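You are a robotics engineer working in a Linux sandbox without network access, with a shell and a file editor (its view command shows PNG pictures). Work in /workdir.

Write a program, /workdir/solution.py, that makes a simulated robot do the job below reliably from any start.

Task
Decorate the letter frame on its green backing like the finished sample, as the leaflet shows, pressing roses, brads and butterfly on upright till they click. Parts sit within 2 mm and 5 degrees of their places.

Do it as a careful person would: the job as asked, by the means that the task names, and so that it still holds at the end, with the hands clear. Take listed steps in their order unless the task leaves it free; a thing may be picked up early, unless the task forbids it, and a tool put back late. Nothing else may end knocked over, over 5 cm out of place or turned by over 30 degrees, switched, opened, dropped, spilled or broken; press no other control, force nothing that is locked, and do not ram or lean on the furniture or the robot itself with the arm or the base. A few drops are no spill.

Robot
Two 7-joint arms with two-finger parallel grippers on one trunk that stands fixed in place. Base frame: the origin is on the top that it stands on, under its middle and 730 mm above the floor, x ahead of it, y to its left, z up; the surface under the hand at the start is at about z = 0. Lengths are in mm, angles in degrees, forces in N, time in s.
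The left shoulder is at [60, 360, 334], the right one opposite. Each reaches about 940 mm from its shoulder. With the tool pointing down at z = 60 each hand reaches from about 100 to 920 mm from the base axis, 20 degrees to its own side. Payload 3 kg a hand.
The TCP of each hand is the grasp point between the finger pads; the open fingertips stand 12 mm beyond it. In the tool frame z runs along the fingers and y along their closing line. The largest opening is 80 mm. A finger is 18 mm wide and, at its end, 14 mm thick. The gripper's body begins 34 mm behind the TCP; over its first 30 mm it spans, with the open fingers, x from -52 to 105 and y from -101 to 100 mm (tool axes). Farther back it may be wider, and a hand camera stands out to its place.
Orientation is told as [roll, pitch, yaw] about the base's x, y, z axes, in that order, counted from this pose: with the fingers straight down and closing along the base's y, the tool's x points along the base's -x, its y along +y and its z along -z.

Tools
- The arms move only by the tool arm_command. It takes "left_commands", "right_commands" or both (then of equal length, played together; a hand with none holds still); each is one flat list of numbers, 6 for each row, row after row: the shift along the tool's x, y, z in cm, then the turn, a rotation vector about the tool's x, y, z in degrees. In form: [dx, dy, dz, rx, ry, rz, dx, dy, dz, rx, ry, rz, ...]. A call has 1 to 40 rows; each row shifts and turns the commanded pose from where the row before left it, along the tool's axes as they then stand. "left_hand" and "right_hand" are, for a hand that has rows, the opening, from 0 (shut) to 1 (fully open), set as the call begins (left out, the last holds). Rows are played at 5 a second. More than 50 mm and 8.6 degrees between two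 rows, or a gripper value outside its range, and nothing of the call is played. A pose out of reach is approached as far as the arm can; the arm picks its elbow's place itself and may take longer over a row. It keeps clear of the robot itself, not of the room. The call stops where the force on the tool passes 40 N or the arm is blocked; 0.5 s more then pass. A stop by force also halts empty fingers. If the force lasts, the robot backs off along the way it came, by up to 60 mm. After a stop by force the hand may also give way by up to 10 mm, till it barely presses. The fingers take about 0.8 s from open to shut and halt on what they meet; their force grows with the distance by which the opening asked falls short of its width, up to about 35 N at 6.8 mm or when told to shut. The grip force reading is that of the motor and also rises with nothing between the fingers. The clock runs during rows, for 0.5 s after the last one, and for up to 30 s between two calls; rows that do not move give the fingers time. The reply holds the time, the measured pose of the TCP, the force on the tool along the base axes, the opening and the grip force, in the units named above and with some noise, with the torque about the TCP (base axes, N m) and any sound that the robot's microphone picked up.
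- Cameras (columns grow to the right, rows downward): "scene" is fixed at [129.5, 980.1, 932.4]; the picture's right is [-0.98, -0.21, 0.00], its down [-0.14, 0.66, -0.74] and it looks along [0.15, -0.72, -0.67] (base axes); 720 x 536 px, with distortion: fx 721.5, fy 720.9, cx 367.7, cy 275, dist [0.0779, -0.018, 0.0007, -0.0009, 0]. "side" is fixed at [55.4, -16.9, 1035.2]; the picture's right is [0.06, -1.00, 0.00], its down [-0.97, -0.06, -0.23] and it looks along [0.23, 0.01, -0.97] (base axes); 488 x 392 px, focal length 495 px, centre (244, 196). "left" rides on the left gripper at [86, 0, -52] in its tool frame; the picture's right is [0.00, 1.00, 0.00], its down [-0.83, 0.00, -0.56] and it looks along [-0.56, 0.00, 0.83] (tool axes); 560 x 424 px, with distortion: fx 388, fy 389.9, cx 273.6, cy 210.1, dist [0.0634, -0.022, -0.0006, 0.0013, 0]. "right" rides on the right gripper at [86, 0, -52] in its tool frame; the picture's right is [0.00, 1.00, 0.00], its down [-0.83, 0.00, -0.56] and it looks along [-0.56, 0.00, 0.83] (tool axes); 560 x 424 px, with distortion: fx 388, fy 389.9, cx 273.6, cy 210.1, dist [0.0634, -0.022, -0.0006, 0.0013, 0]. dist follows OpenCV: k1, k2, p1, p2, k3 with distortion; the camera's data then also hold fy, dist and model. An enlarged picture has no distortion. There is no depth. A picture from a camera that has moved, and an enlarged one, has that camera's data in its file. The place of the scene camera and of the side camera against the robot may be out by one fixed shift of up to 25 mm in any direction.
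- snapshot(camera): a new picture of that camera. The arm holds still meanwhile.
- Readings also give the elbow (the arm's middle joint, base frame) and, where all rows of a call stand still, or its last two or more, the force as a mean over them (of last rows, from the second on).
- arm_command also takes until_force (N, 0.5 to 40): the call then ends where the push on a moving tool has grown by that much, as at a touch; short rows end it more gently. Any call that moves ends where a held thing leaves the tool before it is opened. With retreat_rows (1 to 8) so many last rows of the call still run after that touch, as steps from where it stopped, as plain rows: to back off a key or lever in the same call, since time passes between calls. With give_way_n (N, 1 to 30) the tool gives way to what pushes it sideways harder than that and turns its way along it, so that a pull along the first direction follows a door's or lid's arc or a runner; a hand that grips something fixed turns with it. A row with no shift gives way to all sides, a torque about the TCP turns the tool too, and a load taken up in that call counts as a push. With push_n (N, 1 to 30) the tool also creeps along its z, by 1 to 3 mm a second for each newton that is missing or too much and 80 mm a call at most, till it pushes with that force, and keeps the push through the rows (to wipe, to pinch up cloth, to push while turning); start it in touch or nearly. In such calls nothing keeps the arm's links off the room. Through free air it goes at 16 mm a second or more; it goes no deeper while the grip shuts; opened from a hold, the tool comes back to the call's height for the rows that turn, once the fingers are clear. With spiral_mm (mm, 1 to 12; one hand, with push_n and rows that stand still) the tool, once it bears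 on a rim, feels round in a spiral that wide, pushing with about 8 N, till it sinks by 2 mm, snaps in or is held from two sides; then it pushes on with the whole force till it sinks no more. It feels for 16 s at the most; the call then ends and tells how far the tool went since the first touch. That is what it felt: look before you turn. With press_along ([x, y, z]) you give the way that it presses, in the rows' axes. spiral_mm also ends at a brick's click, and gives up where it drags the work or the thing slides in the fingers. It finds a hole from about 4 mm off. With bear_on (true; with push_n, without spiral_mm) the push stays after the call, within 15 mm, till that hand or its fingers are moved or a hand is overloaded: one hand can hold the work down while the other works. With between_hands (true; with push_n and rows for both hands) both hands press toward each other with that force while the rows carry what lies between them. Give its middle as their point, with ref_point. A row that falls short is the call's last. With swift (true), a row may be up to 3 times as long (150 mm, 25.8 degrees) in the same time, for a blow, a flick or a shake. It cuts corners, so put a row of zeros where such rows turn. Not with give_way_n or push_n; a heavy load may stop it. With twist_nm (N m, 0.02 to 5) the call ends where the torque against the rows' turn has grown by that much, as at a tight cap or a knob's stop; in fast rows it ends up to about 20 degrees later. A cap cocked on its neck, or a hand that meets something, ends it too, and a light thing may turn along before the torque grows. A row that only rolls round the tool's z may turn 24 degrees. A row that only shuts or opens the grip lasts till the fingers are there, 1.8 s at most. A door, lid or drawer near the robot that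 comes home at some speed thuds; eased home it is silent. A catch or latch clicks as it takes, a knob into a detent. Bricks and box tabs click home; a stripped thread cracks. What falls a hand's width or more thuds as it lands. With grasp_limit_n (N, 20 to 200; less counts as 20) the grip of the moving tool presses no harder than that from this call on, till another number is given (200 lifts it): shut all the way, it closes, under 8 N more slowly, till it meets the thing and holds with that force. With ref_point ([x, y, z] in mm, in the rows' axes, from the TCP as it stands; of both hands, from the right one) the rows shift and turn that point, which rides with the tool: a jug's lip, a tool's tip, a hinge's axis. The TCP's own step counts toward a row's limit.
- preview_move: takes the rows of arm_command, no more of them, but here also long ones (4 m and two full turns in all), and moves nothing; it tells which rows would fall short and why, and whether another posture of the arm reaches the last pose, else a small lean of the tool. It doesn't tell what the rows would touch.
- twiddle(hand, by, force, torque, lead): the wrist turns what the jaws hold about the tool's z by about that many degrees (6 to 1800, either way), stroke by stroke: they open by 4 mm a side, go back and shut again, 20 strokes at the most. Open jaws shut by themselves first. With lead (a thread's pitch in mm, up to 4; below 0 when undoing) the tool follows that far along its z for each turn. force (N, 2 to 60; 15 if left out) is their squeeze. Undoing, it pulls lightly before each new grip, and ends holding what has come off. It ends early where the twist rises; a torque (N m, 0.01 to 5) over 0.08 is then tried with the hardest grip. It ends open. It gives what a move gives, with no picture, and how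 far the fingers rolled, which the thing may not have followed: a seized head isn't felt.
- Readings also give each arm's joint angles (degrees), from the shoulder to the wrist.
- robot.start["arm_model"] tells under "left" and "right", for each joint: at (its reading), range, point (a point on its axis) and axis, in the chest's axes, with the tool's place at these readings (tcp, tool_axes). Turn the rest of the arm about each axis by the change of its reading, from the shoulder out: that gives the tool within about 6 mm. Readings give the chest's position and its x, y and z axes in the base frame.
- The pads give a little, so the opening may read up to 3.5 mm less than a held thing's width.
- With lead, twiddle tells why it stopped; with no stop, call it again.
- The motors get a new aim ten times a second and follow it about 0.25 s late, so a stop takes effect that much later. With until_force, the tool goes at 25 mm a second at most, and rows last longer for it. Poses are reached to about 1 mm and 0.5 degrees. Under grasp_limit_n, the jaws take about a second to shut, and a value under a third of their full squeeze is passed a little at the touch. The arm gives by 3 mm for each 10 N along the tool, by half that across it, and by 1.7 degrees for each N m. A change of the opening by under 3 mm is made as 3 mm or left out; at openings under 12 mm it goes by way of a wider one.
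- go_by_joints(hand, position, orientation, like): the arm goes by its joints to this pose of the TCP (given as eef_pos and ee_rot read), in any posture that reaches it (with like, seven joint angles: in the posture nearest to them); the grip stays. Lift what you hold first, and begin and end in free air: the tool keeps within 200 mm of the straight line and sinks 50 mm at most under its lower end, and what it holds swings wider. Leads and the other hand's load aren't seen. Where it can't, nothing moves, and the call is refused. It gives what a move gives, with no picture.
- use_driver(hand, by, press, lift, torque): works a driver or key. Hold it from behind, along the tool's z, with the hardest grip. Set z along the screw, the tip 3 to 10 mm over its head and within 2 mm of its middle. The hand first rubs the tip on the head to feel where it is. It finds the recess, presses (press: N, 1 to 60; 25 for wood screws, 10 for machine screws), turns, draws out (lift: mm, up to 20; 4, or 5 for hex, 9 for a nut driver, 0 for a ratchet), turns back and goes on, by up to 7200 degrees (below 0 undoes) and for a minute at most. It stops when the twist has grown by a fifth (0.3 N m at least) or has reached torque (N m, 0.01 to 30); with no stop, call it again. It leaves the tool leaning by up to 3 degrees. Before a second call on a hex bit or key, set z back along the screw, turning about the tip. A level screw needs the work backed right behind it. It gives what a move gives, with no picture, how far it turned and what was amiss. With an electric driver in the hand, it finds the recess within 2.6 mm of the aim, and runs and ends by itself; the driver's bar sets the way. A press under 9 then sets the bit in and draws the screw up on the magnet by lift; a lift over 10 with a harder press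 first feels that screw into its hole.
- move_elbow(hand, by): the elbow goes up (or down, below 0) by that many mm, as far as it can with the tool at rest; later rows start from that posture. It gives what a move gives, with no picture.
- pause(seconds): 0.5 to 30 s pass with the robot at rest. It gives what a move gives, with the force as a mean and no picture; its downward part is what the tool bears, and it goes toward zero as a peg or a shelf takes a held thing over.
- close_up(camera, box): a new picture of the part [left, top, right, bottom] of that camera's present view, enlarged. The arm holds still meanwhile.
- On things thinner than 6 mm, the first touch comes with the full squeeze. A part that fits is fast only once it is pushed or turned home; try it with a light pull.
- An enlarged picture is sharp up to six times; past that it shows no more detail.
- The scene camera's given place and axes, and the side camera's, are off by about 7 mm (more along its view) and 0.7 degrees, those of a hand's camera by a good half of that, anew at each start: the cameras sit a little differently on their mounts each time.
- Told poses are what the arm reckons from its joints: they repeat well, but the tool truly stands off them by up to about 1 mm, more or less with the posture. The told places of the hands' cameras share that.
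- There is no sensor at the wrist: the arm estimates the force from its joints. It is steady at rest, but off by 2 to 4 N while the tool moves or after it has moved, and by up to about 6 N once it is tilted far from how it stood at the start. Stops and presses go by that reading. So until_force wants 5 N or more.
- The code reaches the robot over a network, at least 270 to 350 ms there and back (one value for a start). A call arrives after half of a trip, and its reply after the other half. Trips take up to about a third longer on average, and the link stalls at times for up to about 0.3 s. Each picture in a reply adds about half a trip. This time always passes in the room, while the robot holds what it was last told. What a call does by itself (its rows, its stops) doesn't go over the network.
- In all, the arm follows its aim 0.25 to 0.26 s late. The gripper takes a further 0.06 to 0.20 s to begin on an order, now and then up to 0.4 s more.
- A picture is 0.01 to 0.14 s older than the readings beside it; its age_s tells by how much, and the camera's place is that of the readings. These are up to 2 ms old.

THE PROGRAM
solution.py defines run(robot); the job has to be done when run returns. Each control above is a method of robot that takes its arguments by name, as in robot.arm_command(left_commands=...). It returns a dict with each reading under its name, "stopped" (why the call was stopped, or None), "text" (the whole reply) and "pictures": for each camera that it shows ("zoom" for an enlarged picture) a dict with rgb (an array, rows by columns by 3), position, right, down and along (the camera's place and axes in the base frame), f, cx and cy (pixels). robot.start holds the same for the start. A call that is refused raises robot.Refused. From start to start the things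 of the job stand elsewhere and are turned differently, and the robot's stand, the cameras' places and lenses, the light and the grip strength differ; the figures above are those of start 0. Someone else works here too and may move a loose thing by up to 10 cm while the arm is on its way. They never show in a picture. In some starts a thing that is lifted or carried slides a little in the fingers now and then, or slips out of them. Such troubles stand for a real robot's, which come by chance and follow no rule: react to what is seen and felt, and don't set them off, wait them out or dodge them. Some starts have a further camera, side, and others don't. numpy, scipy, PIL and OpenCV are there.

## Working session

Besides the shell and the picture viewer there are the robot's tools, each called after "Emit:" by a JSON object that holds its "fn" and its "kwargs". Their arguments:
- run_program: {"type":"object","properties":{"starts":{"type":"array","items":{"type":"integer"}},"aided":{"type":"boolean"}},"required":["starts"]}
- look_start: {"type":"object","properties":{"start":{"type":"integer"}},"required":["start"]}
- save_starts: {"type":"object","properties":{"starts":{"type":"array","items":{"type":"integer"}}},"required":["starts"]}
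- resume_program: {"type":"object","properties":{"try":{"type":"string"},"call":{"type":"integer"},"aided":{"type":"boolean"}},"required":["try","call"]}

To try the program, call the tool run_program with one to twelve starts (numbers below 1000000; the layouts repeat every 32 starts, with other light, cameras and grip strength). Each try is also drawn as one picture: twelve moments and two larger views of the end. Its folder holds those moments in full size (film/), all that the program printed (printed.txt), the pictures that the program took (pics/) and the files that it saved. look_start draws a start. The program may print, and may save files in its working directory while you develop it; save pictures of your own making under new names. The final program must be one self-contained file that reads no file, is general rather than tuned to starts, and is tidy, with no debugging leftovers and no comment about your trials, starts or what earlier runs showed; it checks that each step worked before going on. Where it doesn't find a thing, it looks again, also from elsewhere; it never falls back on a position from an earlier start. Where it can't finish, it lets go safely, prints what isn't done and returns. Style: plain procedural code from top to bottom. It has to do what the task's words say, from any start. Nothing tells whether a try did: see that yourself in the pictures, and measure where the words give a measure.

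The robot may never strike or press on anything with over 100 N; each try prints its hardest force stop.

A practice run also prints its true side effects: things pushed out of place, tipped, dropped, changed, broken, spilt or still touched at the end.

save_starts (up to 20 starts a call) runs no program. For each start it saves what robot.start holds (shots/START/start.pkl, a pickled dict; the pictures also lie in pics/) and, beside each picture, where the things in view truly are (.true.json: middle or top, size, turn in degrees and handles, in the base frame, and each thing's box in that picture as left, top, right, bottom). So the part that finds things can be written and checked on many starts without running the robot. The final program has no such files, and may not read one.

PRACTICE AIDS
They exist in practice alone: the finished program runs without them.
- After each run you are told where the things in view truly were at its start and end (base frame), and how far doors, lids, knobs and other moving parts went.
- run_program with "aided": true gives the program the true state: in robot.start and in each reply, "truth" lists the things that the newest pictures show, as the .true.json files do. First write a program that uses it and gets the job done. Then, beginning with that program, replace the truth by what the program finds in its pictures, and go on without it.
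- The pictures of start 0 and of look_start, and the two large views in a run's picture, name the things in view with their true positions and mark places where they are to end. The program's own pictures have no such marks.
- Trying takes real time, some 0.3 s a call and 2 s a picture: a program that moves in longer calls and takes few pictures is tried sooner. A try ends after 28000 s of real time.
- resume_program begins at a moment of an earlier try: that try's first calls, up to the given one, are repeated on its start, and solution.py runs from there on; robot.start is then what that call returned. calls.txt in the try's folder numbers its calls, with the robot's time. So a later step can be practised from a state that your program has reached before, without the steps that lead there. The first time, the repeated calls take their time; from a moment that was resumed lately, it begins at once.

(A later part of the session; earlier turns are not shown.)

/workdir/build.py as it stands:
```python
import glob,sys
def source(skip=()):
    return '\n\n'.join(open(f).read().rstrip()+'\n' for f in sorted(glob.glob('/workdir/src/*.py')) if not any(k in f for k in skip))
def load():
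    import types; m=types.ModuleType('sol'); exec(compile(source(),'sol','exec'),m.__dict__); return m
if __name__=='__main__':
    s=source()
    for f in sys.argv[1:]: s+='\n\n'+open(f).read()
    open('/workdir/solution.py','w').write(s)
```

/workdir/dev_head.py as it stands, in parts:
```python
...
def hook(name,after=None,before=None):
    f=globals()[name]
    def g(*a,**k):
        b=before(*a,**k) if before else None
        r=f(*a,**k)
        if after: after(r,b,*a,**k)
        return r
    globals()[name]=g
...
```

```bash
cd /workdir && cut -c1-200 runs/037_start186/log.txt | head -100
```

```text
plan pearl left [165.5,302.3,21.3] yaw -26 lean 52 w 14 cost 110.8 STAGE
  [1] t697.9 go_ r [341.1,-360.6,608.7] [-0.1,-0.4,-0.2] F[0.2,0.2,-0.7] o18.6/0.1 [0,-42,0,115,-0,107,0]  
  [2] t700.5 go_ l [342.6,405.2,204.7] [52.3,53.7,32.7] F[2.4,-0.1,0.4] o54.2/0.1 [-34,14,40,135,-23,104,25]  
  [3] t703.2 go_ l [225.3,273.1,126.5] [0.1,52.1,-26.3] F[0.6,0.2,-0.3] o54.2/0.1 [-71,69,83,154,-46,101,50]  
  [4] t704.4 arm l [225.5,272.9,126.5] [0.2,52.0,-26.3] F[0.9,-0.4,-1.3] o54.2/0.0   
ident 1 1 [163.0,304.0,0.0] pearl [164.2,303.5,1.3] yaw 4.7 tilt 29.9 m32 s0.92 o0.04
plan pearl left [166.7,301.6,22.7] yaw -32 lean 54 w 14 cost 89.2 STAGE
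  [6] t707.8 arm l [184.0,291.1,63.5] [0.2,54.1,-32.3] F[0.6,-2.3,1.0] o23.2/0.1  {'left_hand': 0.29} 
measure [1, 2] pearl [164.6,303.3,0.7] yaw 8.0 tilt 38.3 s0.92 moved [0.46,-0.18,-0.56] [-3.7,-7.6,0.6]
Setback: there is no way to grip the pearl
  [8] t710.7 arm l [184.1,291.1,63.5] [0.1,54.0,-32.3] F[0.5,-2.3,1.1] o31.0/0.1  {'left_hand': 0.39} 
  [9] t712.5 arm l [226.3,264.1,133.4] [0.1,54.0,-32.3] F[1.6,-1.0,-0.1] o31.0/0.1   
  [10] t715.4 go_ l [232.8,377.8,205.0] [61.6,65.5,43.7] F[0.4,-0.3,1.7] o31.0/0.0 [-42,7,50,149,-14,105,21]  
  [11] t718.4 go_ l [205.8,312.5,339.0] [-0.1,33.8,12.1] F[0.6,0.3,-1.0] o31.0/0.1 [-22,-58,22,159,18,111,-2]  
  [12] t719.5 arm l [205.9,312.6,339.0] [0.0,33.9,12.2] F[0.6,0.3,-1.0] o31.0/0.0   
ident 4 11 [161.0,310.0,0.0] pearl [160.9,304.9,0.4] yaw -2.3 tilt 16.2 m24 s0.81 o0.06
nudge pearl [160.9,304.9,0.4] yaw -2.3 tilt 16.2 right [159.6,274.1,22.7] [148.1,230.6,22.7] o 80 yaw -15 lean 54 cost 41.9
  [15] t726.1 go_ l [340.8,360.5,608.3] [0.1,0.1,-0.2] F[2.0,0.8,-1.0] o31.0/0.1 [0,-42,0,115,-0,107,-0]  
  [16] t728.2 go_ r [389.7,-1.6,487.4] [4.4,10.6,14.3] F[0.2,-0.2,1.0] o18.6/0.1 [18,-10,23,104,12,92,26]  
  [17] t731.0 go_ r [225.1,256.3,127.0] [0.0,53.8,-14.8] F[0.2,1.2,1.1] o18.6/0.1 [32,47,37,99,31,59,57]  
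  [18] t732.1 arm r [224.9,256.3,126.9] [0.1,53.8,-14.7] F[0.0,1.2,1.1] o18.6/0.0   
ident 5 1 [163.0,304.0,0.0] pearl [163.6,304.1,1.3] yaw 10.4 tilt 29.0 m31 s0.89 o0.05
nudge pearl [163.6,304.1,1.3] yaw 10.4 tilt 29.0 right [156.8,275.4,22.7] [145.3,231.9,22.7] o 80 yaw -15 lean 54 cost 50.3
  [20] t735.8 go_ r [222.2,257.9,126.6] [0.1,53.8,-14.7] F[2.0,-0.7,1.7] o18.6/0.1 [32,47,37,99,31,59,57]  
  [21] t737.0 arm r [222.5,257.8,126.6] [0.1,53.8,-14.7] F[2.0,-0.7,1.8] o18.6/0.1   
  [22] t738.7 arm r [176.4,269.4,62.7] [-0.3,54.2,-14.9] F[2.3,0.5,1.9] o80.0/0.1  {'right_hand': 1.0} 
  [23] t741.9 arm r [157.5,274.9,22.8] [-0.3,54.2,-14.9] F[1.3,-1.1,1.6] o80.0/0.1  {'until_force': 8.0} 
  [24] t745.9 arm r [145.7,231.7,22.9] [-0.2,54.2,-14.9] F[0.8,1.6,0.7] o80.0/0.1  {'until_force': 15} 
  [25] t747.2 arm r [147.3,234.0,23.0] [-0.3,54.2,-14.9] F[0.6,0.6,1.6] o80.0/0.0   
  [26] t749.5 arm r [169.9,227.9,68.1] [-0.3,54.2,-14.9] F[0.6,0.1,0.0] o80.0/0.0   
  [27] t751.3 arm r [169.8,228.0,68.0] [-0.3,54.2,-14.9] F[0.5,0.1,-0.1] o80.0/0.1  {'right_hand': 1.0} 
  [28] t753.0 arm r [216.5,215.8,133.3] [-0.3,54.1,-14.9] F[0.6,0.0,1.0] o80.0/0.1   
ident 6 1 [150.0,267.0,0.0] pearl [156.8,264.3,0.0] yaw -4.3 tilt 0.7 m27 s0.87 o0.05
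plan pearl right [159.9,263.7,17.2] yaw -16 lean 49 w 14 cost 20.8 STAGE
  [30] t756.5 go_ r [222.0,247.5,123.8] [-1.2,49.2,-16.3] F[-0.2,0.0,0.8] o80.0/0.0 [36,42,32,102,33,57,57]  
  [31] t757.7 arm r [221.7,247.6,124.0] [-1.1,48.9,-16.2] F[0.8,-0.1,1.7] o80.0/0.2   
ident 7 1 [157.0,264.0,0.0] pearl [156.9,264.6,0.1] yaw 1.1 tilt 0.4 m31 s0.97 o0.06
plan pearl right [159.9,264.0,17.2] yaw -10 lean 49 w 14 cost 12.5 STAGE
  [33] t761.1 arm r [178.6,259.9,57.7] [0.3,48.6,-9.9] F[1.5,0.3,2.4] o22.9/0.1  {'right_hand': 0.29} 
measure [7, 8] pearl [157.0,264.5,0.8] yaw 1.6 tilt 0.7 s0.97 moved [0.12,-0.05,0.71] [-0.8,0.5,0.5]
settle pearl [156.9,264.6,0.0] yaw 0.7 tilt 0.0
plan pearl right [160.0,264.1,17.2] yaw -11 lean 49 w 14 cost 6.5 STAGE
  [35] t766.6 arm r [159.9,263.1,18.3] [0.1,49.0,-10.6] F[1.4,0.1,1.3] o22.9/0.0  {'until_force': 8.0, 'right_hand': 0.29} 
  [36] t769.5 arm r [160.1,263.2,18.1] [0.1,49.0,-10.6] F[-0.3,-0.6,1.8] o12.8/33.6  {'grasp_limit_n': 40, 'right_hand': 0.0} 
hold 9 pearl shift [0.21,-0.02,0.13] turn [3.5,-0.9,-4.2] s0.95 at [-11.2,0.1,14.4] axis [0.764,-0.015,-0.645]
  [38] t772.8 arm r [216.2,252.1,134.6] [0.1,49.0,-10.7] F[1.2,0.5,0.8] o12.8/32.9   
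  [39] t773.9 arm r [215.9,252.2,134.4] [0.1,49.0,-10.6] F[1.2,0.5,0.8] o12.8/33.0   
hold 10 pearl shift [0.08,0.03,-0.03] turn [0.9,-1.0,-0.9] s0.90 at [-11.2,0.1,14.2] axis [0.775,-0.017,-0.632]
lay [202.0,112.5,35.3] yaw 60 lean 51 tilt 1
  [41] t778.9 go_ r [235.2,168.3,141.6] [0.0,50.9,59.8] F[0.0,1.9,0.9] o12.8/32.9 [47,54,32,74,-11,108,21]  
  [42] t780.0 arm r [235.1,168.3,141.2] [0.0,50.9,59.8] F[-0.1,1.2,1.2] o12.8/33.4   
  [43] t781.7 arm r [202.4,112.0,80.3] [0.0,50.9,59.7] F[1.0,0.4,1.6] o12.8/32.7   
  [44] t785.3 arm r [202.0,112.2,34.9] [0.0,50.9,59.8] F[0.0,-1.0,1.2] o12.8/32.9  {'until_force': 8.0} 
  [45] t787.0 arm r [202.1,112.1,34.7] [0.0,50.9,59.8] F[0.0,-1.1,1.3] o18.6/0.1  {'right_hand': 0.24} 
  [46] t788.8 arm r [212.7,130.1,79.5] [0.0,50.9,59.8] F[1.8,0.0,-0.5] o18.6/0.1   
  [47] t790.6 arm r [233.4,165.6,133.3] [0.0,50.9,59.8] F[0.6,-0.1,0.5] o18.6/0.0   
plan pearl right [200.2,109.0,33.1] yaw 67 lean 0 w 14 cost 1.3 direct
  [48] t794.5 go_ r [227.9,131.2,153.2] [5.3,23.1,60.3] F[0.5,0.6,1.0] o18.6/0.1 [30,27,41,115,-9,66,17]  
  [49] t796.3 go_ r [208.2,121.2,163.9] [0.8,-0.2,66.9] F[1.6,1.4,-0.8] o18.6/0.0 [27,11,45,136,-12,36,14]  
  [50] t797.5 arm r [208.2,121.2,163.7] [0.8,0.0,66.8] F[1.6,1.4,-0.9] o18.6/0.1   
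ident 11 1 [200.0,109.0,6.0] pearl [199.9,108.6,6.0] yaw 1.7 tilt 0.4 m33 s0.98 o0.08
plan pearl right [200.0,108.6,22.0] yaw 58 lean 0 w 14 cost -3.8 direct
  [52] t800.5 arm r [200.4,107.6,67.0] [0.4,0.2,57.8] F[0.0,0.9,0.7] o22.6/0.1  {'right_hand': 0.29} 
measure [11, 12] pearl [199.9,108.6,6.0] yaw 2.9 tilt 0.8 s0.95 moved [-0.07,0.01,-0.02] [-0.5,0.1,1.3]
settle pearl [199.9,108.6,6.0] yaw 4.3 tilt 0.0
plan pearl right [199.9,108.6,22.0] yaw 61 lean 0 w 14 cost -12.7 direct
  [54] t804.8 arm r [200.4,108.4,22.5] [0.1,-0.1,60.6] F[0.7,0.6,0.4] o22.6/0.1  {'until_force': 8.0, 'right_hand': 0.29} 
  [55] t807.2 arm r [200.4,108.4,22.7] [0.1,-0.1,60.6] F[0.7,0.5,0.6] o12.8/32.7  {'grasp_limit_n': 40, 'right_hand': 0.0} 
hold 13 pearl shift [-0.03,-0.06,-0.41] turn [-0.1,-0.1,0.1] s0.91 at [0.3,-0.1,16.2] axis [-0.0,0.001,-1.0]
  [57] t810.5 arm r [207.8,120.8,145.5] [0.1,-0.1,60.7] F[0.9,0.0,-0.9] o12.8/33.3   
  [58] t812.2 go_ r [448.4,60.3,168.2] [0.1,0.1,56.6] F[0.8,0.1,-0.3] o12.8/33.5 [27,18,20,122,-9,42,-3]  
  [59] t813.5 arm r [448.0,60.2,168.3] [0.2,0.1,56.6] F[1.1,-0.1,-0.4] o12.8/32.8   
base [14] frame [350.99,94.87,14.01] -89.82 moved [0.91,0.16,0.01] s0.90
  [61] t815.9 arm r [439.9,47.4,82.9] [0.2,0.1,56.7] F[0.0,-0.2,1.4] o12.8/32.6   
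base [14, 15] frame [350.84,94.83,13.99] -89.81 moved [-0.15,-0.04,-0.02] s0.88
hold 16 pearl shift [-0.02,-0.01,-0.01] turn [-0.1,-0.1,0.0] s0.92 at [0.3,-0.1,16.2] axis [0.002,-0.001,-1.0]
goal [440.0,48.2,38.3]
  [64] t821.1 arm r [440.0,47.9,39.7] [0.2,0.1,56.6] F[0.5,-0.8,1.8] o12.8/32.5  {'until_force': 8.0} stopped in row 13 (right hand): the force on the tool changed by as much as was asked; the command
  [65] t822.8 arm r [440.3,48.3,39.5] [0.1,0.0,56.7] F[-1.1,-1.9,7.6] o12.8/33.0   
  [66] t824.5 arm r [439.8,48.4,38.5] [0.2,0.0,56.7] F[-4.3,-2.5,12.8] o12.8/32.6   heard: snap 
  [67] t825.8 arm r [439.8,48.4,38.6] [0.2,0.0,56.7] F[-0.5,0.3,4.9] o12.8/33.5   
  [68] t827.9 arm r [439.8,48.3,38.6] [0.1,0.1,56.6] F[0.4,0.2,-0.2] o18.6/0.1  {'right_hand': 0.24} 
  [69] t830.1 arm r [440.2,48.5,88.3] [0.1,0.1,56.7] F[0.2,0.6,0.0] o18.6/0.3   
  [71] t832.2 arm r [448.4,60.8,145.0] [0.1,0.1,56.7] F[1.0,0.5,0.0] o18.6/0.2   
measure [17, 18] pearl [439.6,47.4,22.9] yaw 0.8 tilt 4.5 s0.83 moved [-0.14,-1.06,0.58] [-4.3,1.8,0.5]
inspect pearl [439.8,47.7,22.9] yaw -0.6 tilt 1.1 s0.83 [0.3,1.1,0.2] clicked
SEAT pearl [47.0,89.0,8.0] t 832.2 real 1112 cpu 19 call 72 OK [0.0,0.0,0.0] yaw 0.2 tilt 0.0 [0.0,0.0,0.2] s0.83 
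  [73] t836.0 go_ r [340.9,-360.5,609.1] [-0.1,0.0,0.1] F[2.5,0.4,-0.9] o18.6/0.0 [0,-42,-0,115,-0,107,0]  
```

```bash
cd /workdir && python3 build.py dev_head.py && cat >> solution.py <<'EOF'

def stop_after(r,b,job,seat):
    if seat is job.seats[1]: raise KeyboardInterrupt('enough')
hook('fill',stop_after)
EOF
tail -5 solution.py
```

```text
hook('best_nudge',lambda r,b,job,part:print('nudge',desc(part),r.hand,r1(r.p),r1(r.end),'o',r.opening,'yaw',round(heading(-r.R[:,0])),'lean',round(np.degrees(np.arctan2(r.R[2,0],-r.R[2,2]))),'cost',round(r.cost,1)))

def stop_after(r,b,job,seat):
    if seat is job.seats[1]: raise KeyboardInterrupt('enough')
hook('fill',stop_after)
```

Emit:
{"fn": "run_program", "kwargs": {"starts": [193,207,225,239,205,257]}}

```text
start 193: the program ran to its end; ended at 321 s after 154 calls; force stops 0; side effects: none; picture: runs/038_start193/film.png
truly, at the start (base frame, mm): crackled frame middle [370.0, 50.0, 17.0], turned -90.0 degrees; dotted letter middle [391.0, -369.0, 13.0], turned 93.0 degrees; curled swirl middle [160.0, -425.0, 8.0], turned -161.0 degrees; long swirl middle [427.0, -559.0, 8.0], turned -149.0 degrees; leaf collar middle [250.0, -413.0, 10.0], turned -67.0 degrees; leaf collar middle [276.0, -548.0, 10.0], turned 127.0 degrees; cream frame rose middle [166.0, -571.0, 11.0], turned -80.0 degrees; pink frame rose middle [461.0, -483.0, 16.0], turned 5.0 degrees; teal frame rose middle [179.0, -348.0, 15.0], turned -180.0 degrees; teal frame rose middle [350.0, -510.0, 15.0], turned 80.0 degrees; teal frame rose middle [160.0, -256.0, 11.0], turned -83.0 degrees; bronze butterfly middle [182.0, 135.0, 13.0], turned 159.0 degrees; brass letter brad middle [438.0, -85.0, 12.0], turned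 88.0 degrees; steel letter brad middle [120.0, -147.0, 6.0], turned 120.0 degrees; steel letter brad middle [246.0, -74.0, 12.0], turned -97.0 degrees; pearl brad middle [217.0, 63.0, 14.0], turned -115.0 degrees
truly, at the end (base frame, mm): crackled frame middle [350.0, -205.0, 25.0], turned -90.0 degrees; dotted letter middle [391.0, -369.0, 13.0], turned 93.0 degrees; curled swirl middle [421.0, -142.0, 27.0], turned -89.0 degrees; long swirl middle [427.0, -559.0, 8.0], turned -149.0 degrees; leaf collar middle [278.0, -356.0, 10.0], turned -68.0 degrees; leaf collar middle [276.0, -548.0, 10.0], turned 127.0 degrees; cream frame rose middle [166.0, -571.0, 11.0], turned -80.0 degrees; pink frame rose middle [461.0, -483.0, 16.0], turned 5.0 degrees; teal frame rose middle [179.0, -348.0, 15.0], turned -180.0 degrees; teal frame rose middle [350.0, -510.0, 15.0], turned 80.0 degrees; teal frame rose middle [160.0, -256.0, 11.0], turned -83.0 degrees; bronze butterfly middle [182.0, 135.0, 13.0], turned 159.0 degrees; brass letter brad middle [438.0, -85.0, 12.0], turned 88.0 degrees; steel letter brad middle [120.0, -147.0, 6.0], turned 120.0 degrees; steel letter brad middle [246.0, -74.0, 12.0], turned -97.0 degrees; pearl brad middle [217.0, 63.0, 14.0], turned -115.0 degrees
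Traceback (most recent call last):
  File "solution.py", line 2379, in run
    try: _run(robot)
         ~~~~^^^^^^^
  File "solution.py", line 2298, in run
    fill(job, seat)
    ~~~~^^^^^^^^^^^
  File "solution.py", line 2334, in g
    if after: after(r,b,*a,**k)
              ~~~~~^^^^^^^^^^^^
  File "solution.py", line 2400, in stop_after
    if seat is job.seats[1]: raise KeyboardInterrupt('enough')
                             ^^^^^^^^^^^^^^^^^^^^^^^^^^^^^^^^^
KeyboardInterrupt: enough

start 207: the program ran to its end; ended at 470 s after 171 calls; force stops 0; side effects: none; picture: runs/038_start207/film.png
truly, at the start (base frame, mm): crackled frame middle [408.0, 134.0, 17.0], turned -2.0 degrees; dotted letter middle [380.0, -358.0, 13.0], turned 78.0 degrees; curled swirl middle [166.0, -283.0, 8.0], turned -170.0 degrees; long swirl middle [389.0, -448.0, 11.0], turned -114.0 degrees; leaf collar middle [182.0, -201.0, 10.0], turned 180.0 degrees; leaf collar middle [288.0, -454.0, 10.0], turned 177.0 degrees; cream frame rose middle [343.0, -578.0, 12.0], turned 71.0 degrees; pink frame rose middle [237.0, -524.0, 16.0], turned -150.0 degrees; teal frame rose middle [155.0, -117.0, 9.0], turned 131.0 degrees; teal frame rose middle [250.0, -368.0, 15.0], turned -15.0 degrees; teal frame rose middle [156.0, -457.0, 9.0], turned 75.0 degrees; bronze butterfly middle [161.0, 149.0, 8.0], turned 60.0 degrees; brass letter brad middle [214.0, -252.0, 12.0], turned 11.0 degrees; steel letter brad middle [285.0, 169.0, 6.0], turned -13.0 degrees; steel letter brad middle [157.0, 71.0, 6.0], turned 71.0 degrees; pearl brad middle [483.0, -166.0, 14.0], turned 62.0 degrees
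truly, at the end (base frame, mm): crackled frame middle [351.0, -205.0, 25.0], turned -90.0 degrees; dotted letter middle [380.0, -358.0, 13.0], turned 78.0 degrees; curled swirl middle [421.0, -143.0, 27.0], turned -91.0 degrees; long swirl middle [389.0, -448.0, 11.0], turned -114.0 degrees; leaf collar middle [182.0, -201.0, 10.0], turned 180.0 degrees; leaf collar middle [288.0, -454.0, 10.0], turned 177.0 degrees; cream frame rose middle [343.0, -578.0, 12.0], turned 71.0 degrees; pink frame rose middle [237.0, -524.0, 16.0], turned -150.0 degrees; teal frame rose middle [155.0, -117.0, 9.0], turned 131.0 degrees; teal frame rose middle [250.0, -368.0, 15.0], turned -15.0 degrees; teal frame rose middle [156.0, -457.0, 9.0], turned 75.0 degrees; bronze butterfly middle [161.0, 149.0, 8.0], turned 60.0 degrees; brass letter brad middle [214.0, -252.0, 12.0], turned 11.0 degrees; steel letter brad middle [285.0, 169.0, 6.0], turned -13.0 degrees; steel letter brad middle [157.0, 71.0, 6.0], turned 71.0 degrees; pearl brad middle [483.0, -166.0, 14.0], turned 62.0 degrees
Traceback (most recent call last):
  File "solution.py", line 2379, in run
    try: _run(robot)
         ~~~~^^^^^^^
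  File "solution.py", line 2298, in run
    fill(job, seat)
    ~~~~^^^^^^^^^^^
  File "solution.py", line 2334, in g
    if after: after(r,b,*a,**k)
              ~~~~~^^^^^^^^^^^^
  File "solution.py", line 2400, in stop_after
    if seat is job.seats[1]: raise KeyboardInterrupt('enough')
                             ^^^^^^^^^^^^^^^^^^^^^^^^^^^^^^^^^
KeyboardInterrupt: enough

start 225: the program ran to its end; ended at 411 s after 185 calls; force stops 0; side effects: none; picture: runs/038_start225/film.png
truly, at the start (base frame, mm): crackled frame middle [370.0, 50.0, 17.0], turned -90.0 degrees; dotted letter middle [391.0, -369.0, 13.0], turned 93.0 degrees; curled swirl middle [160.0, -425.0, 8.0], turned -161.0 degrees; long swirl middle [427.0, -559.0, 8.0], turned -149.0 degrees; leaf collar middle [250.0, -413.0, 10.0], turned -67.0 degrees; leaf collar middle [276.0, -548.0, 10.0], turned 127.0 degrees; cream frame rose middle [166.0, -571.0, 11.0], turned -80.0 degrees; pink frame rose middle [461.0, -483.0, 16.0], turned 5.0 degrees; teal frame rose middle [179.0, -348.0, 15.0], turned -180.0 degrees; teal frame rose middle [350.0, -510.0, 15.0], turned 80.0 degrees; teal frame rose middle [160.0, -256.0, 11.0], turned -83.0 degrees; bronze butterfly middle [182.0, 135.0, 13.0], turned 159.0 degrees; brass letter brad middle [438.0, -85.0, 12.0], turned 88.0 degrees; steel letter brad middle [120.0, -147.0, 6.0], turned 120.0 degrees; steel letter brad middle [246.0, -74.0, 12.0], turned -97.0 degrees; pearl brad middle [217.0, 63.0, 14.0], turned -115.0 degrees
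truly, at the end (base frame, mm): crackled frame middle [349.0, -206.0, 25.0], turned -90.0 degrees; dotted letter middle [391.0, -369.0, 13.0], turned 93.0 degrees; curled swirl middle [420.0, -144.0, 27.0], turned -91.0 degrees; long swirl middle [427.0, -559.0, 8.0], turned -149.0 degrees; leaf collar middle [250.0, -413.0, 10.0], turned -67.0 degrees; leaf collar middle [276.0, -548.0, 10.0], turned 127.0 degrees; cream frame rose middle [166.0, -571.0, 11.0], turned -80.0 degrees; pink frame rose middle [461.0, -483.0, 16.0], turned 5.0 degrees; teal frame rose middle [179.0, -348.0, 15.0], turned -180.0 degrees; teal frame rose middle [350.0, -510.0, 15.0], turned 80.0 degrees; teal frame rose middle [160.0, -256.0, 11.0], turned -83.0 degrees; bronze butterfly middle [182.0, 135.0, 13.0], turned 159.0 degrees; brass letter brad middle [438.0, -85.0, 12.0], turned 88.0 degrees; steel letter brad middle [120.0, -147.0, 6.0], turned 120.0 degrees; steel letter brad middle [246.0, -74.0, 12.0], turned -97.0 degrees; pearl brad middle [217.0, 63.0, 14.0], turned -115.0 degrees
Traceback (most recent call last):
  File "solution.py", line 2379, in run
    try: _run(robot)
         ~~~~^^^^^^^
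  File "solution.py", line 2298, in run
    fill(job, seat)
    ~~~~^^^^^^^^^^^
  File "solution.py", line 2334, in g
    if after: after(r,b,*a,**k)
              ~~~~~^^^^^^^^^^^^
  File "solution.py", line 2400, in stop_after
    if seat is job.seats[1]: raise KeyboardInterrupt('enough')
                             ^^^^^^^^^^^^^^^^^^^^^^^^^^^^^^^^^
KeyboardInterrupt: enough

start 239: the program ran to its end; ended at 849 s after 246 calls; force stops 0; side effects: none; picture: runs/038_start239/film.png
truly, at the start (base frame, mm): crackled frame middle [408.0, 134.0, 17.0], turned -2.0 degrees; dotted letter middle [380.0, -358.0, 13.0], turned 78.0 degrees; curled swirl middle [166.0, -283.0, 8.0], turned -170.0 degrees; long swirl middle [389.0, -448.0, 11.0], turned -114.0 degrees; leaf collar middle [182.0, -201.0, 10.0], turned 180.0 degrees; leaf collar middle [288.0, -454.0, 10.0], turned 177.0 degrees; cream frame rose middle [343.0, -578.0, 12.0], turned 71.0 degrees; pink frame rose middle [237.0, -524.0, 16.0], turned -150.0 degrees; teal frame rose middle [155.0, -117.0, 9.0], turned 131.0 degrees; teal frame rose middle [250.0, -368.0, 15.0], turned -15.0 degrees; teal frame rose middle [156.0, -457.0, 9.0], turned 75.0 degrees; bronze butterfly middle [161.0, 149.0, 8.0], turned 60.0 degrees; brass letter brad middle [214.0, -252.0, 12.0], turned 11.0 degrees; steel letter brad middle [285.0, 169.0, 6.0], turned -13.0 degrees; steel letter brad middle [157.0, 71.0, 6.0], turned 71.0 degrees; pearl brad middle [483.0, -166.0, 14.0], turned 62.0 degrees
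truly, at the end (base frame, mm): crackled frame middle [350.0, -206.0, 25.0], turned -90.0 degrees; dotted letter middle [380.0, -358.0, 13.0], turned 78.0 degrees; curled swirl middle [154.0, -286.0, 5.0], turned 169.0 degrees; long swirl middle [389.0, -448.0, 11.0], turned -114.0 degrees; leaf collar middle [182.0, -201.0, 10.0], turned 180.0 degrees; leaf collar middle [288.0, -454.0, 10.0], turned 177.0 degrees; cream frame rose middle [343.0, -578.0, 12.0], turned 71.0 degrees; pink frame rose middle [237.0, -524.0, 16.0], turned -150.0 degrees; teal frame rose middle [155.0, -117.0, 9.0], turned 131.0 degrees; teal frame rose middle [250.0, -368.0, 15.0], turned -15.0 degrees; teal frame rose middle [156.0, -457.0, 9.0], turned 75.0 degrees; bronze butterfly middle [161.0, 149.0, 8.0], turned 60.0 degrees; brass letter brad middle [214.0, -252.0, 12.0], turned 11.0 degrees; steel letter brad middle [285.0, 169.0, 6.0], turned -13.0 degrees; steel letter brad middle [157.0, 71.0, 6.0], turned 71.0 degrees; pearl brad middle [483.0, -166.0, 14.0], turned 62.0 degrees
Traceback (most recent call last):
  File "solution.py", line 2379, in run
    try: _run(robot)
         ~~~~^^^^^^^
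  File "solution.py", line 2298, in run
    fill(job, seat)
    ~~~~^^^^^^^^^^^
  File "solution.py", line 2334, in g
    if after: after(r,b,*a,**k)
              ~~~~~^^^^^^^^^^^^
  File "solution.py", line 2400, in stop_after
    if seat is job.seats[1]: raise KeyboardInterrupt('enough')
                             ^^^^^^^^^^^^^^^^^^^^^^^^^^^^^^^^^
KeyboardInterrupt: enough

start 205: the program ran to its end; ended at 372 s after 191 calls; force stops 0; side effects: none; picture: runs/038_start205/film.png
truly, at the start (base frame, mm): crackled frame middle [370.0, 200.0, 17.0], turned -90.0 degrees; dotted letter middle [444.0, -392.0, 13.0], turned 130.0 degrees; curled swirl middle [158.0, -262.0, 8.0], turned 100.0 degrees; long swirl middle [187.0, -158.0, 11.0], turned 88.0 degrees; leaf collar middle [275.0, -379.0, 10.0], turned -65.0 degrees; leaf collar middle [440.0, -282.0, 10.0], turned 16.0 degrees; cream frame rose middle [347.0, -247.0, 16.0], turned -155.0 degrees; pink frame rose middle [155.0, -425.0, 10.0], turned 18.0 degrees; teal frame rose middle [456.0, -186.0, 15.0], turned 52.0 degrees; teal frame rose middle [171.0, 45.0, 15.0], turned -43.0 degrees; teal frame rose middle [196.0, -95.0, 15.0], turned 167.0 degrees; bronze butterfly middle [163.0, 192.0, 11.0], turned -58.0 degrees; brass letter brad middle [228.0, -254.0, 12.0], turned 152.0 degrees; steel letter brad middle [213.0, 82.0, 12.0], turned 80.0 degrees; steel letter brad middle [174.0, 100.0, 12.0], turned -8.0 degrees; pearl brad middle [147.0, 10.0, 8.0], turned -119.0 degrees
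truly, at the end (base frame, mm): crackled frame middle [351.0, -55.0, 25.0], turned -90.0 degrees; dotted letter middle [444.0, -392.0, 13.0], turned 130.0 degrees; curled swirl middle [421.0, 8.0, 27.0], turned -89.0 degrees; long swirl middle [187.0, -158.0, 11.0], turned 88.0 degrees; leaf collar middle [275.0, -379.0, 10.0], turned -65.0 degrees; leaf collar middle [440.0, -282.0, 10.0], turned 16.0 degrees; cream frame rose middle [347.0, -247.0, 16.0], turned -155.0 degrees; pink frame rose middle [155.0, -425.0, 10.0], turned 18.0 degrees; teal frame rose middle [456.0, -186.0, 15.0], turned 52.0 degrees; teal frame rose middle [171.0, 45.0, 15.0], turned -43.0 degrees; teal frame rose middle [196.0, -95.0, 15.0], turned 167.0 degrees; bronze butterfly middle [163.0, 192.0, 11.0], turned -58.0 degrees; brass letter brad middle [228.0, -254.0, 12.0], turned 152.0 degrees; steel letter brad middle [213.0, 82.0, 12.0], turned 80.0 degrees; steel letter brad middle [174.0, 100.0, 12.0], turned -8.0 degrees; pearl brad middle [147.0, 10.0, 8.0], turned -119.0 degrees
Traceback (most recent call last):
  File "solution.py", line 2379, in run
    try: _run(robot)
         ~~~~^^^^^^^
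  File "solution.py", line 2298, in run
    fill(job, seat)
    ~~~~^^^^^^^^^^^
  File "solution.py", line 2334, in g
    if after: after(r,b,*a,**k)
              ~~~~~^^^^^^^^^^^^
  File "solution.py", line 2400, in stop_after
    if seat is job.seats[1]: raise KeyboardInterrupt('enough')
                             ^^^^^^^^^^^^^^^^^^^^^^^^^^^^^^^^^
KeyboardInterrupt: enough

start 257: the program ran to its end; ended at 369 s after 171 calls; force stops 0; side effects: none; picture: runs/038_start257/film.png
truly, at the start (base frame, mm): crackled frame middle [370.0, 50.0, 17.0], turned -90.0 degrees; dotted letter middle [391.0, -369.0, 13.0], turned 93.0 degrees; curled swirl middle [160.0, -425.0, 8.0], turned -161.0 degrees; long swirl middle [427.0, -559.0, 8.0], turned -149.0 degrees; leaf collar middle [250.0, -413.0, 10.0], turned -67.0 degrees; leaf collar middle [276.0, -548.0, 10.0], turned 127.0 degrees; cream frame rose middle [166.0, -571.0, 11.0], turned -80.0 degrees; pink frame rose middle [461.0, -483.0, 16.0], turned 5.0 degrees; teal frame rose middle [179.0, -348.0, 15.0], turned -180.0 degrees; teal frame rose middle [350.0, -510.0, 15.0], turned 80.0 degrees; teal frame rose middle [160.0, -256.0, 11.0], turned -83.0 degrees; bronze butterfly middle [182.0, 135.0, 13.0], turned 159.0 degrees; brass letter brad middle [438.0, -85.0, 12.0], turned 88.0 degrees; steel letter brad middle [120.0, -147.0, 6.0], turned 120.0 degrees; steel letter brad middle [246.0, -74.0, 12.0], turned -97.0 degrees; pearl brad middle [217.0, 63.0, 14.0], turned -115.0 degrees
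truly, at the end (base frame, mm): crackled frame middle [351.0, -205.0, 25.0], turned -90.0 degrees; dotted letter middle [391.0, -369.0, 13.0], turned 93.0 degrees; curled swirl middle [422.0, -142.0, 27.0], turned -90.0 degrees; long swirl middle [427.0, -559.0, 8.0], turned -149.0 degrees; leaf collar middle [250.0, -413.0, 10.0], turned -67.0 degrees; leaf collar middle [276.0, -548.0, 10.0], turned 127.0 degrees; cream frame rose middle [166.0, -571.0, 11.0], turned -80.0 degrees; pink frame rose middle [461.0, -483.0, 16.0], turned 5.0 degrees; teal frame rose middle [179.0, -348.0, 15.0], turned -180.0 degrees; teal frame rose middle [350.0, -510.0, 15.0], turned 80.0 degrees; teal frame rose middle [160.0, -256.0, 11.0], turned -83.0 degrees; bronze butterfly middle [182.0, 135.0, 13.0], turned 159.0 degrees; brass letter brad middle [438.0, -85.0, 12.0], turned 88.0 degrees; steel letter brad middle [120.0, -147.0, 6.0], turned 120.0 degrees; steel letter brad middle [246.0, -74.0, 12.0], turned -97.0 degrees; pearl brad middle [217.0, 63.0, 14.0], turned -115.0 degrees
Traceback (most recent call last):
  File "solution.py", line 2379, in run
    try: _run(robot)
         ~~~~^^^^^^^
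  File "solution.py", line 2298, in run
    fill(job, seat)
    ~~~~^^^^^^^^^^^
  File "solution.py", line 2334, in g
    if after: after(r,b,*a,**k)
              ~~~~~^^^^^^^^^^^^
  File "solution.py", line 2400, in stop_after
    if seat is job.seats[1]: raise KeyboardInterrupt('enough')
                             ^^^^^^^^^^^^^^^^^^^^^^^^^^^^^^^^^
KeyboardInterrupt: enough
```

```bash
cd /workdir && for s in 193 207 225 257 205; do echo == $s; awk '/^SEAT frame/{f=1;next} f' runs/038_start$s/log.txt | grep -E "^(plan|nudge|Setback|measure|hold|SEAT|lay)" | awk '/^plan/{p=$0;next} {if(p&&/^hold/)print p; if(!/^measure|^hold/||p)print; if(/^hold/)p=""}' | cut -c1-150; done
```

```text
== 193
measure [45, 46] curled swirl [164.1,-422.9,4.2] yaw -161.0 tilt 23.6 s0.83 moved [-0.06,0.64,-2.0] [0.2,2.2,0.0]
plan curled swirl right [164.6,-440.6,19.6] yaw -80 lean 52 w 27.1 cost 30.0 STAGE
hold 47 curled swirl shift [0.28,0.14,0.05] turn [-0.5,-1.2,0.1] s0.83 at [-1.0,-2.4,23.2] axis [0.681,-0.246,-0.689]
measure [48, 49] curled swirl [213.9,-471.2,5.7] yaw -161.4 tilt 3.1 s0.82 moved [0.21,0.24,-0.63] [0.5,-0.3,-0.1]
plan curled swirl right [210.1,-458.8,23.5] yaw -28 lean 52 w 12.3 cost 11.9 STAGE
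hold 50 curled swirl shift [0.07,0.06,0.05] turn [3.0,2.6,0.2] s0.54 at [-19.2,-10.1,3.7] axis [0.761,0.04,-0.648]
lay [325.0,-30.2,24.1] yaw 0 lean 49 tilt 4
measure [52, 53] curled swirl [336.0,-40.4,5.1] yaw -132.1 tilt 1.5 s0.86 moved [0.49,-0.58,-1.95] [-0.7,-1.0,0.3]
plan curled swirl left [344.6,-48.1,20.9] yaw -43 lean 0 w 28.5 cost -13.0 direct
hold 54 curled swirl shift [0.02,-0.39,-0.2] turn [-0.1,0.0,-0.3] s0.85 at [12.4,-0.4,15.1] axis [-0.001,-0.001,-1.0]
SEAT curled swirl [-65.0,70.0,8.0] t 320.4 real 505 cpu 103 call 154 OK [0.0,0.0,0.0] yaw 1.3 tilt 0.0 [0.0,0.0,1.3] s0.88 
== 207
measure [60, 61] curled swirl [169.4,-282.5,4.7] yaw -169.0 tilt 23.9 s0.88 moved [0.08,0.16,0.78] [0.2,-0.3,0.1]
plan curled swirl left [163.9,-278.2,21.9] yaw 31 lean 49 w 58.2 cost 24.1 STAGE
hold 62 curled swirl shift [0.53,-0.09,0.49] turn [-1.0,0.2,-0.7] s0.90 at [-14.3,-4.4,11.6] axis [0.932,0.064,-0.357]
measure [63, 64] curled swirl [175.7,-294.1,5.9] yaw -168.1 tilt 3.1 s0.85 moved [-0.07,0.06,-0.35] [1.9,0.3,-0.8]
plan curled swirl left [173.8,-291.0,24.9] yaw 40 lean 49 w 58.4 cost 26.5 STAGE
hold 65 curled swirl shift [0.32,0.28,-0.46] turn [-1.0,-2.5,-1.1] s0.89 at [-14.4,-3.3,12.8] axis [0.752,-0.005,-0.659]
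lay [229.8,-36.7,25.5] yaw 0 lean 49 tilt 0
measure [67, 68] curled swirl [229.6,-40.2,5.8] yaw 151.8 tilt 0.7 s0.82 moved [-0.13,-0.02,-0.72] [1.0,-0.4,-0.3]
plan curled swirl left [224.0,-50.7,21.0] yaw -118 lean 0 w 28.5 cost -12.6 direct
hold 69 curled swirl shift [0.04,-0.17,0.36] turn [0.1,-0.4,0.1] s0.86 at [12.2,-0.2,15.3] axis [0.008,0.005,-1.0]
SEAT curled swirl [-65.0,70.0,8.0] t 469.0 real 755 cpu 256 call 171 OK [0.0,0.0,0.0] yaw -0.1 tilt 0.0 [0.0,0.0,0.1] s0.87 
== 225
measure [52, 53] curled swirl [163.4,-423.2,4.5] yaw -161.1 tilt 23.5 s0.83 moved [0.14,0.82,-1.9] [0.9,1.1,-0.1]
Setback: the fingers did not close on the curled swirl as they should
measure [54, 55] curled swirl [156.8,-415.3,3.6] yaw -140.8 tilt 19.2 s0.82 moved [-0.31,-1.01,2.37] [-1.8,-2.0,-0.4]
plan curled swirl right [162.9,-439.4,19.6] yaw -80 lean 52 w 25.7 cost 41.0 STAGE
hold 56 curled swirl shift [0.39,-0.18,-0.13] turn [-0.9,-1.3,-1.0] s0.82 at [3.5,-8.4,27.7] axis [0.64,-0.126,-0.758]
measure [57, 58] curled swirl [220.8,-477.7,6.3] yaw -141.5 tilt 2.1 s0.76 moved [0.05,0.14,-0.39] [-0.1,-0.1,-0.4]
plan curled swirl right [213.1,-466.9,23.5] yaw -8 lean 52 w 12.3 cost 11.2 STAGE
hold 59 curled swirl shift [0.23,0.23,0.2] turn [0.8,3.3,-2.2] s0.56 at [-19.3,-9.5,3.7] axis [0.751,-0.024,-0.66]
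lay [321.0,-37.2,23.2] yaw 30 lean 48 tilt 0
measure [61, 62] curled swirl [336.3,-41.0,4.7] yaw -102.4 tilt 1.9 s0.80 moved [1.12,0.13,-2.81] [1.3,-1.9,0.4]
plan curled swirl left [347.4,-43.4,20.8] yaw -13 lean 0 w 28.5 cost -13.0 direct
hold 63 curled swirl shift [0.05,-0.24,0.03] turn [-0.0,-0.2,-0.0] s0.86 at [11.9,-0.3,14.4] axis [0.002,-0.001,-1.0]
SEAT curled swirl [-65.0,70.0,8.0] t 410.9 real 656 cpu 162 call 185 OK [0.0,0.0,0.0] yaw 0.1 tilt 0.0 [0.0,0.0,0.1] s0.89 
== 257
measure [47, 48] curled swirl [164.8,-422.3,4.1] yaw -161.1 tilt 23.5 s0.82 moved [0.14,0.9,-2.37] [0.7,1.3,-0.1]
plan curled swirl right [165.3,-442.0,19.6] yaw -80 lean 52 w 27.1 cost 33.7 STAGE
hold 49 curled swirl shift [0.28,-0.07,-0.35] turn [-0.5,-0.3,-1.3] s0.85 at [0.8,-2.6,24.5] axis [0.663,-0.26,-0.702]
measure [50, 51] curled swirl [215.6,-470.9,5.9] yaw -160.2 tilt 1.5 s0.86 moved [0.14,0.12,-0.46] [0.0,-0.2,-0.1]
plan curled swirl right [212.0,-458.2,23.5] yaw -26 lean 52 w 12.3 cost 12.2 STAGE
hold 52 curled swirl shift [-0.07,0.19,-0.1] turn [1.4,4.6,-1.2] s0.61 at [-19.3,-9.8,3.8] axis [0.735,0.003,-0.678]
lay [321.3,-36.9,23.8] yaw 30 lean 47 tilt 3
measure [54, 55] curled swirl [335.7,-40.3,7.3] yaw -102.9 tilt 1.3 s0.50 moved [-0.01,-0.03,-0.01] [-0.3,0.4,-0.1]
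Setback: the curled swirl does not show as it should
measure [58, 59] curled swirl [426.8,-26.1,5.4] yaw -96.8 tilt 0.8 s0.85 moved [0.42,0.22,-0.92] [0.3,0.1,-0.1]
plan curled swirl right [410.0,-26.3,20.9] yaw 37 lean 0 w 12.3 cost -12.9 direct
hold 60 curled swirl shift [-0.02,0.06,-0.29] turn [-0.0,-0.2,-0.1] s0.80 at [-12.9,-9.8,14.7] axis [0.001,-0.002,-1.0]
SEAT curled swirl [-65.0,70.0,8.0] t 368.5 real 566 cpu 120 call 171 OK [0.0,0.0,0.0] yaw 0.7 tilt 0.0 [0.0,0.0,0.7] s0.89 
== 205
measure [50, 51] curled swirl [160.3,-264.3,2.4] yaw 99.5 tilt 9.0 s0.81 moved [0.1,-0.03,1.0] [-0.1,-0.7,-0.2]
plan curled swirl left [176.0,-258.5,22.6] yaw 51 lean 43 w 12.3 cost 6.2 STAGE
hold 52 curled swirl shift [0.21,0.75,-0.66] turn [-2.6,0.7,2.0] s0.92 at [-2.9,10.6,23.8] axis [0.781,0.0,-0.625]
measure [54, 55] curled swirl [238.8,-308.6,6.2] yaw 96.0 tilt 0.8 s0.81 moved [-0.92,-0.69,-2.31] [-0.4,1.0,-0.3]
plan curled swirl left [254.7,-305.1,21.1] yaw -130 lean 0 w 12.3 cost -20.5 direct
hold 56 curled swirl shift [0.01,0.19,-0.1] turn [-0.0,-0.3,-0.1] s0.80 at [-13.3,-9.7,14.8] axis [0.007,-0.004,-1.0]
Setback: the curled swirl has slipped out of the fingers
measure [59, 60] curled swirl [413.7,-36.4,20.3] yaw -126.7 tilt 15.0 s0.82 moved [-0.86,0.57,-1.66] [1.0,0.1,0.9]
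plan curled swirl left [418.2,-43.9,40.5] yaw 145 lean -11 w 28.5 cost 11.9 STAGE
hold 61 curled swirl shift [0.04,-0.02,-0.12] turn [-0.3,0.3,-0.5] s0.87 at [-3.9,0.4,21.2] axis [-0.382,-0.001,-0.924]
lay [402.6,100.9,32.2] yaw 120 lean -22 tilt 0
measure [63, 64] curled swirl [397.1,111.2,5.3] yaw -149.6 tilt 0.9 s0.79 moved [0.41,-0.35,-0.9] [0.2,-0.1,-0.4]
plan curled swirl left [386.8,124.4,20.9] yaw -15 lean 0 w 12.3 cost -12.3 direct
hold 65 curled swirl shift [0.01,0.24,-0.47] turn [-0.0,-0.3,-0.1] s0.86 at [-13.2,-9.7,14.7] axis [0.005,0.003,-1.0]
SEAT curled swirl [-65.0,70.0,8.0] t 371.4 real 595 cpu 93 call 191 OK [0.0,0.0,0.0] yaw 0.9 tilt 0.0 [0.0,0.0,0.9] s0.88 
```

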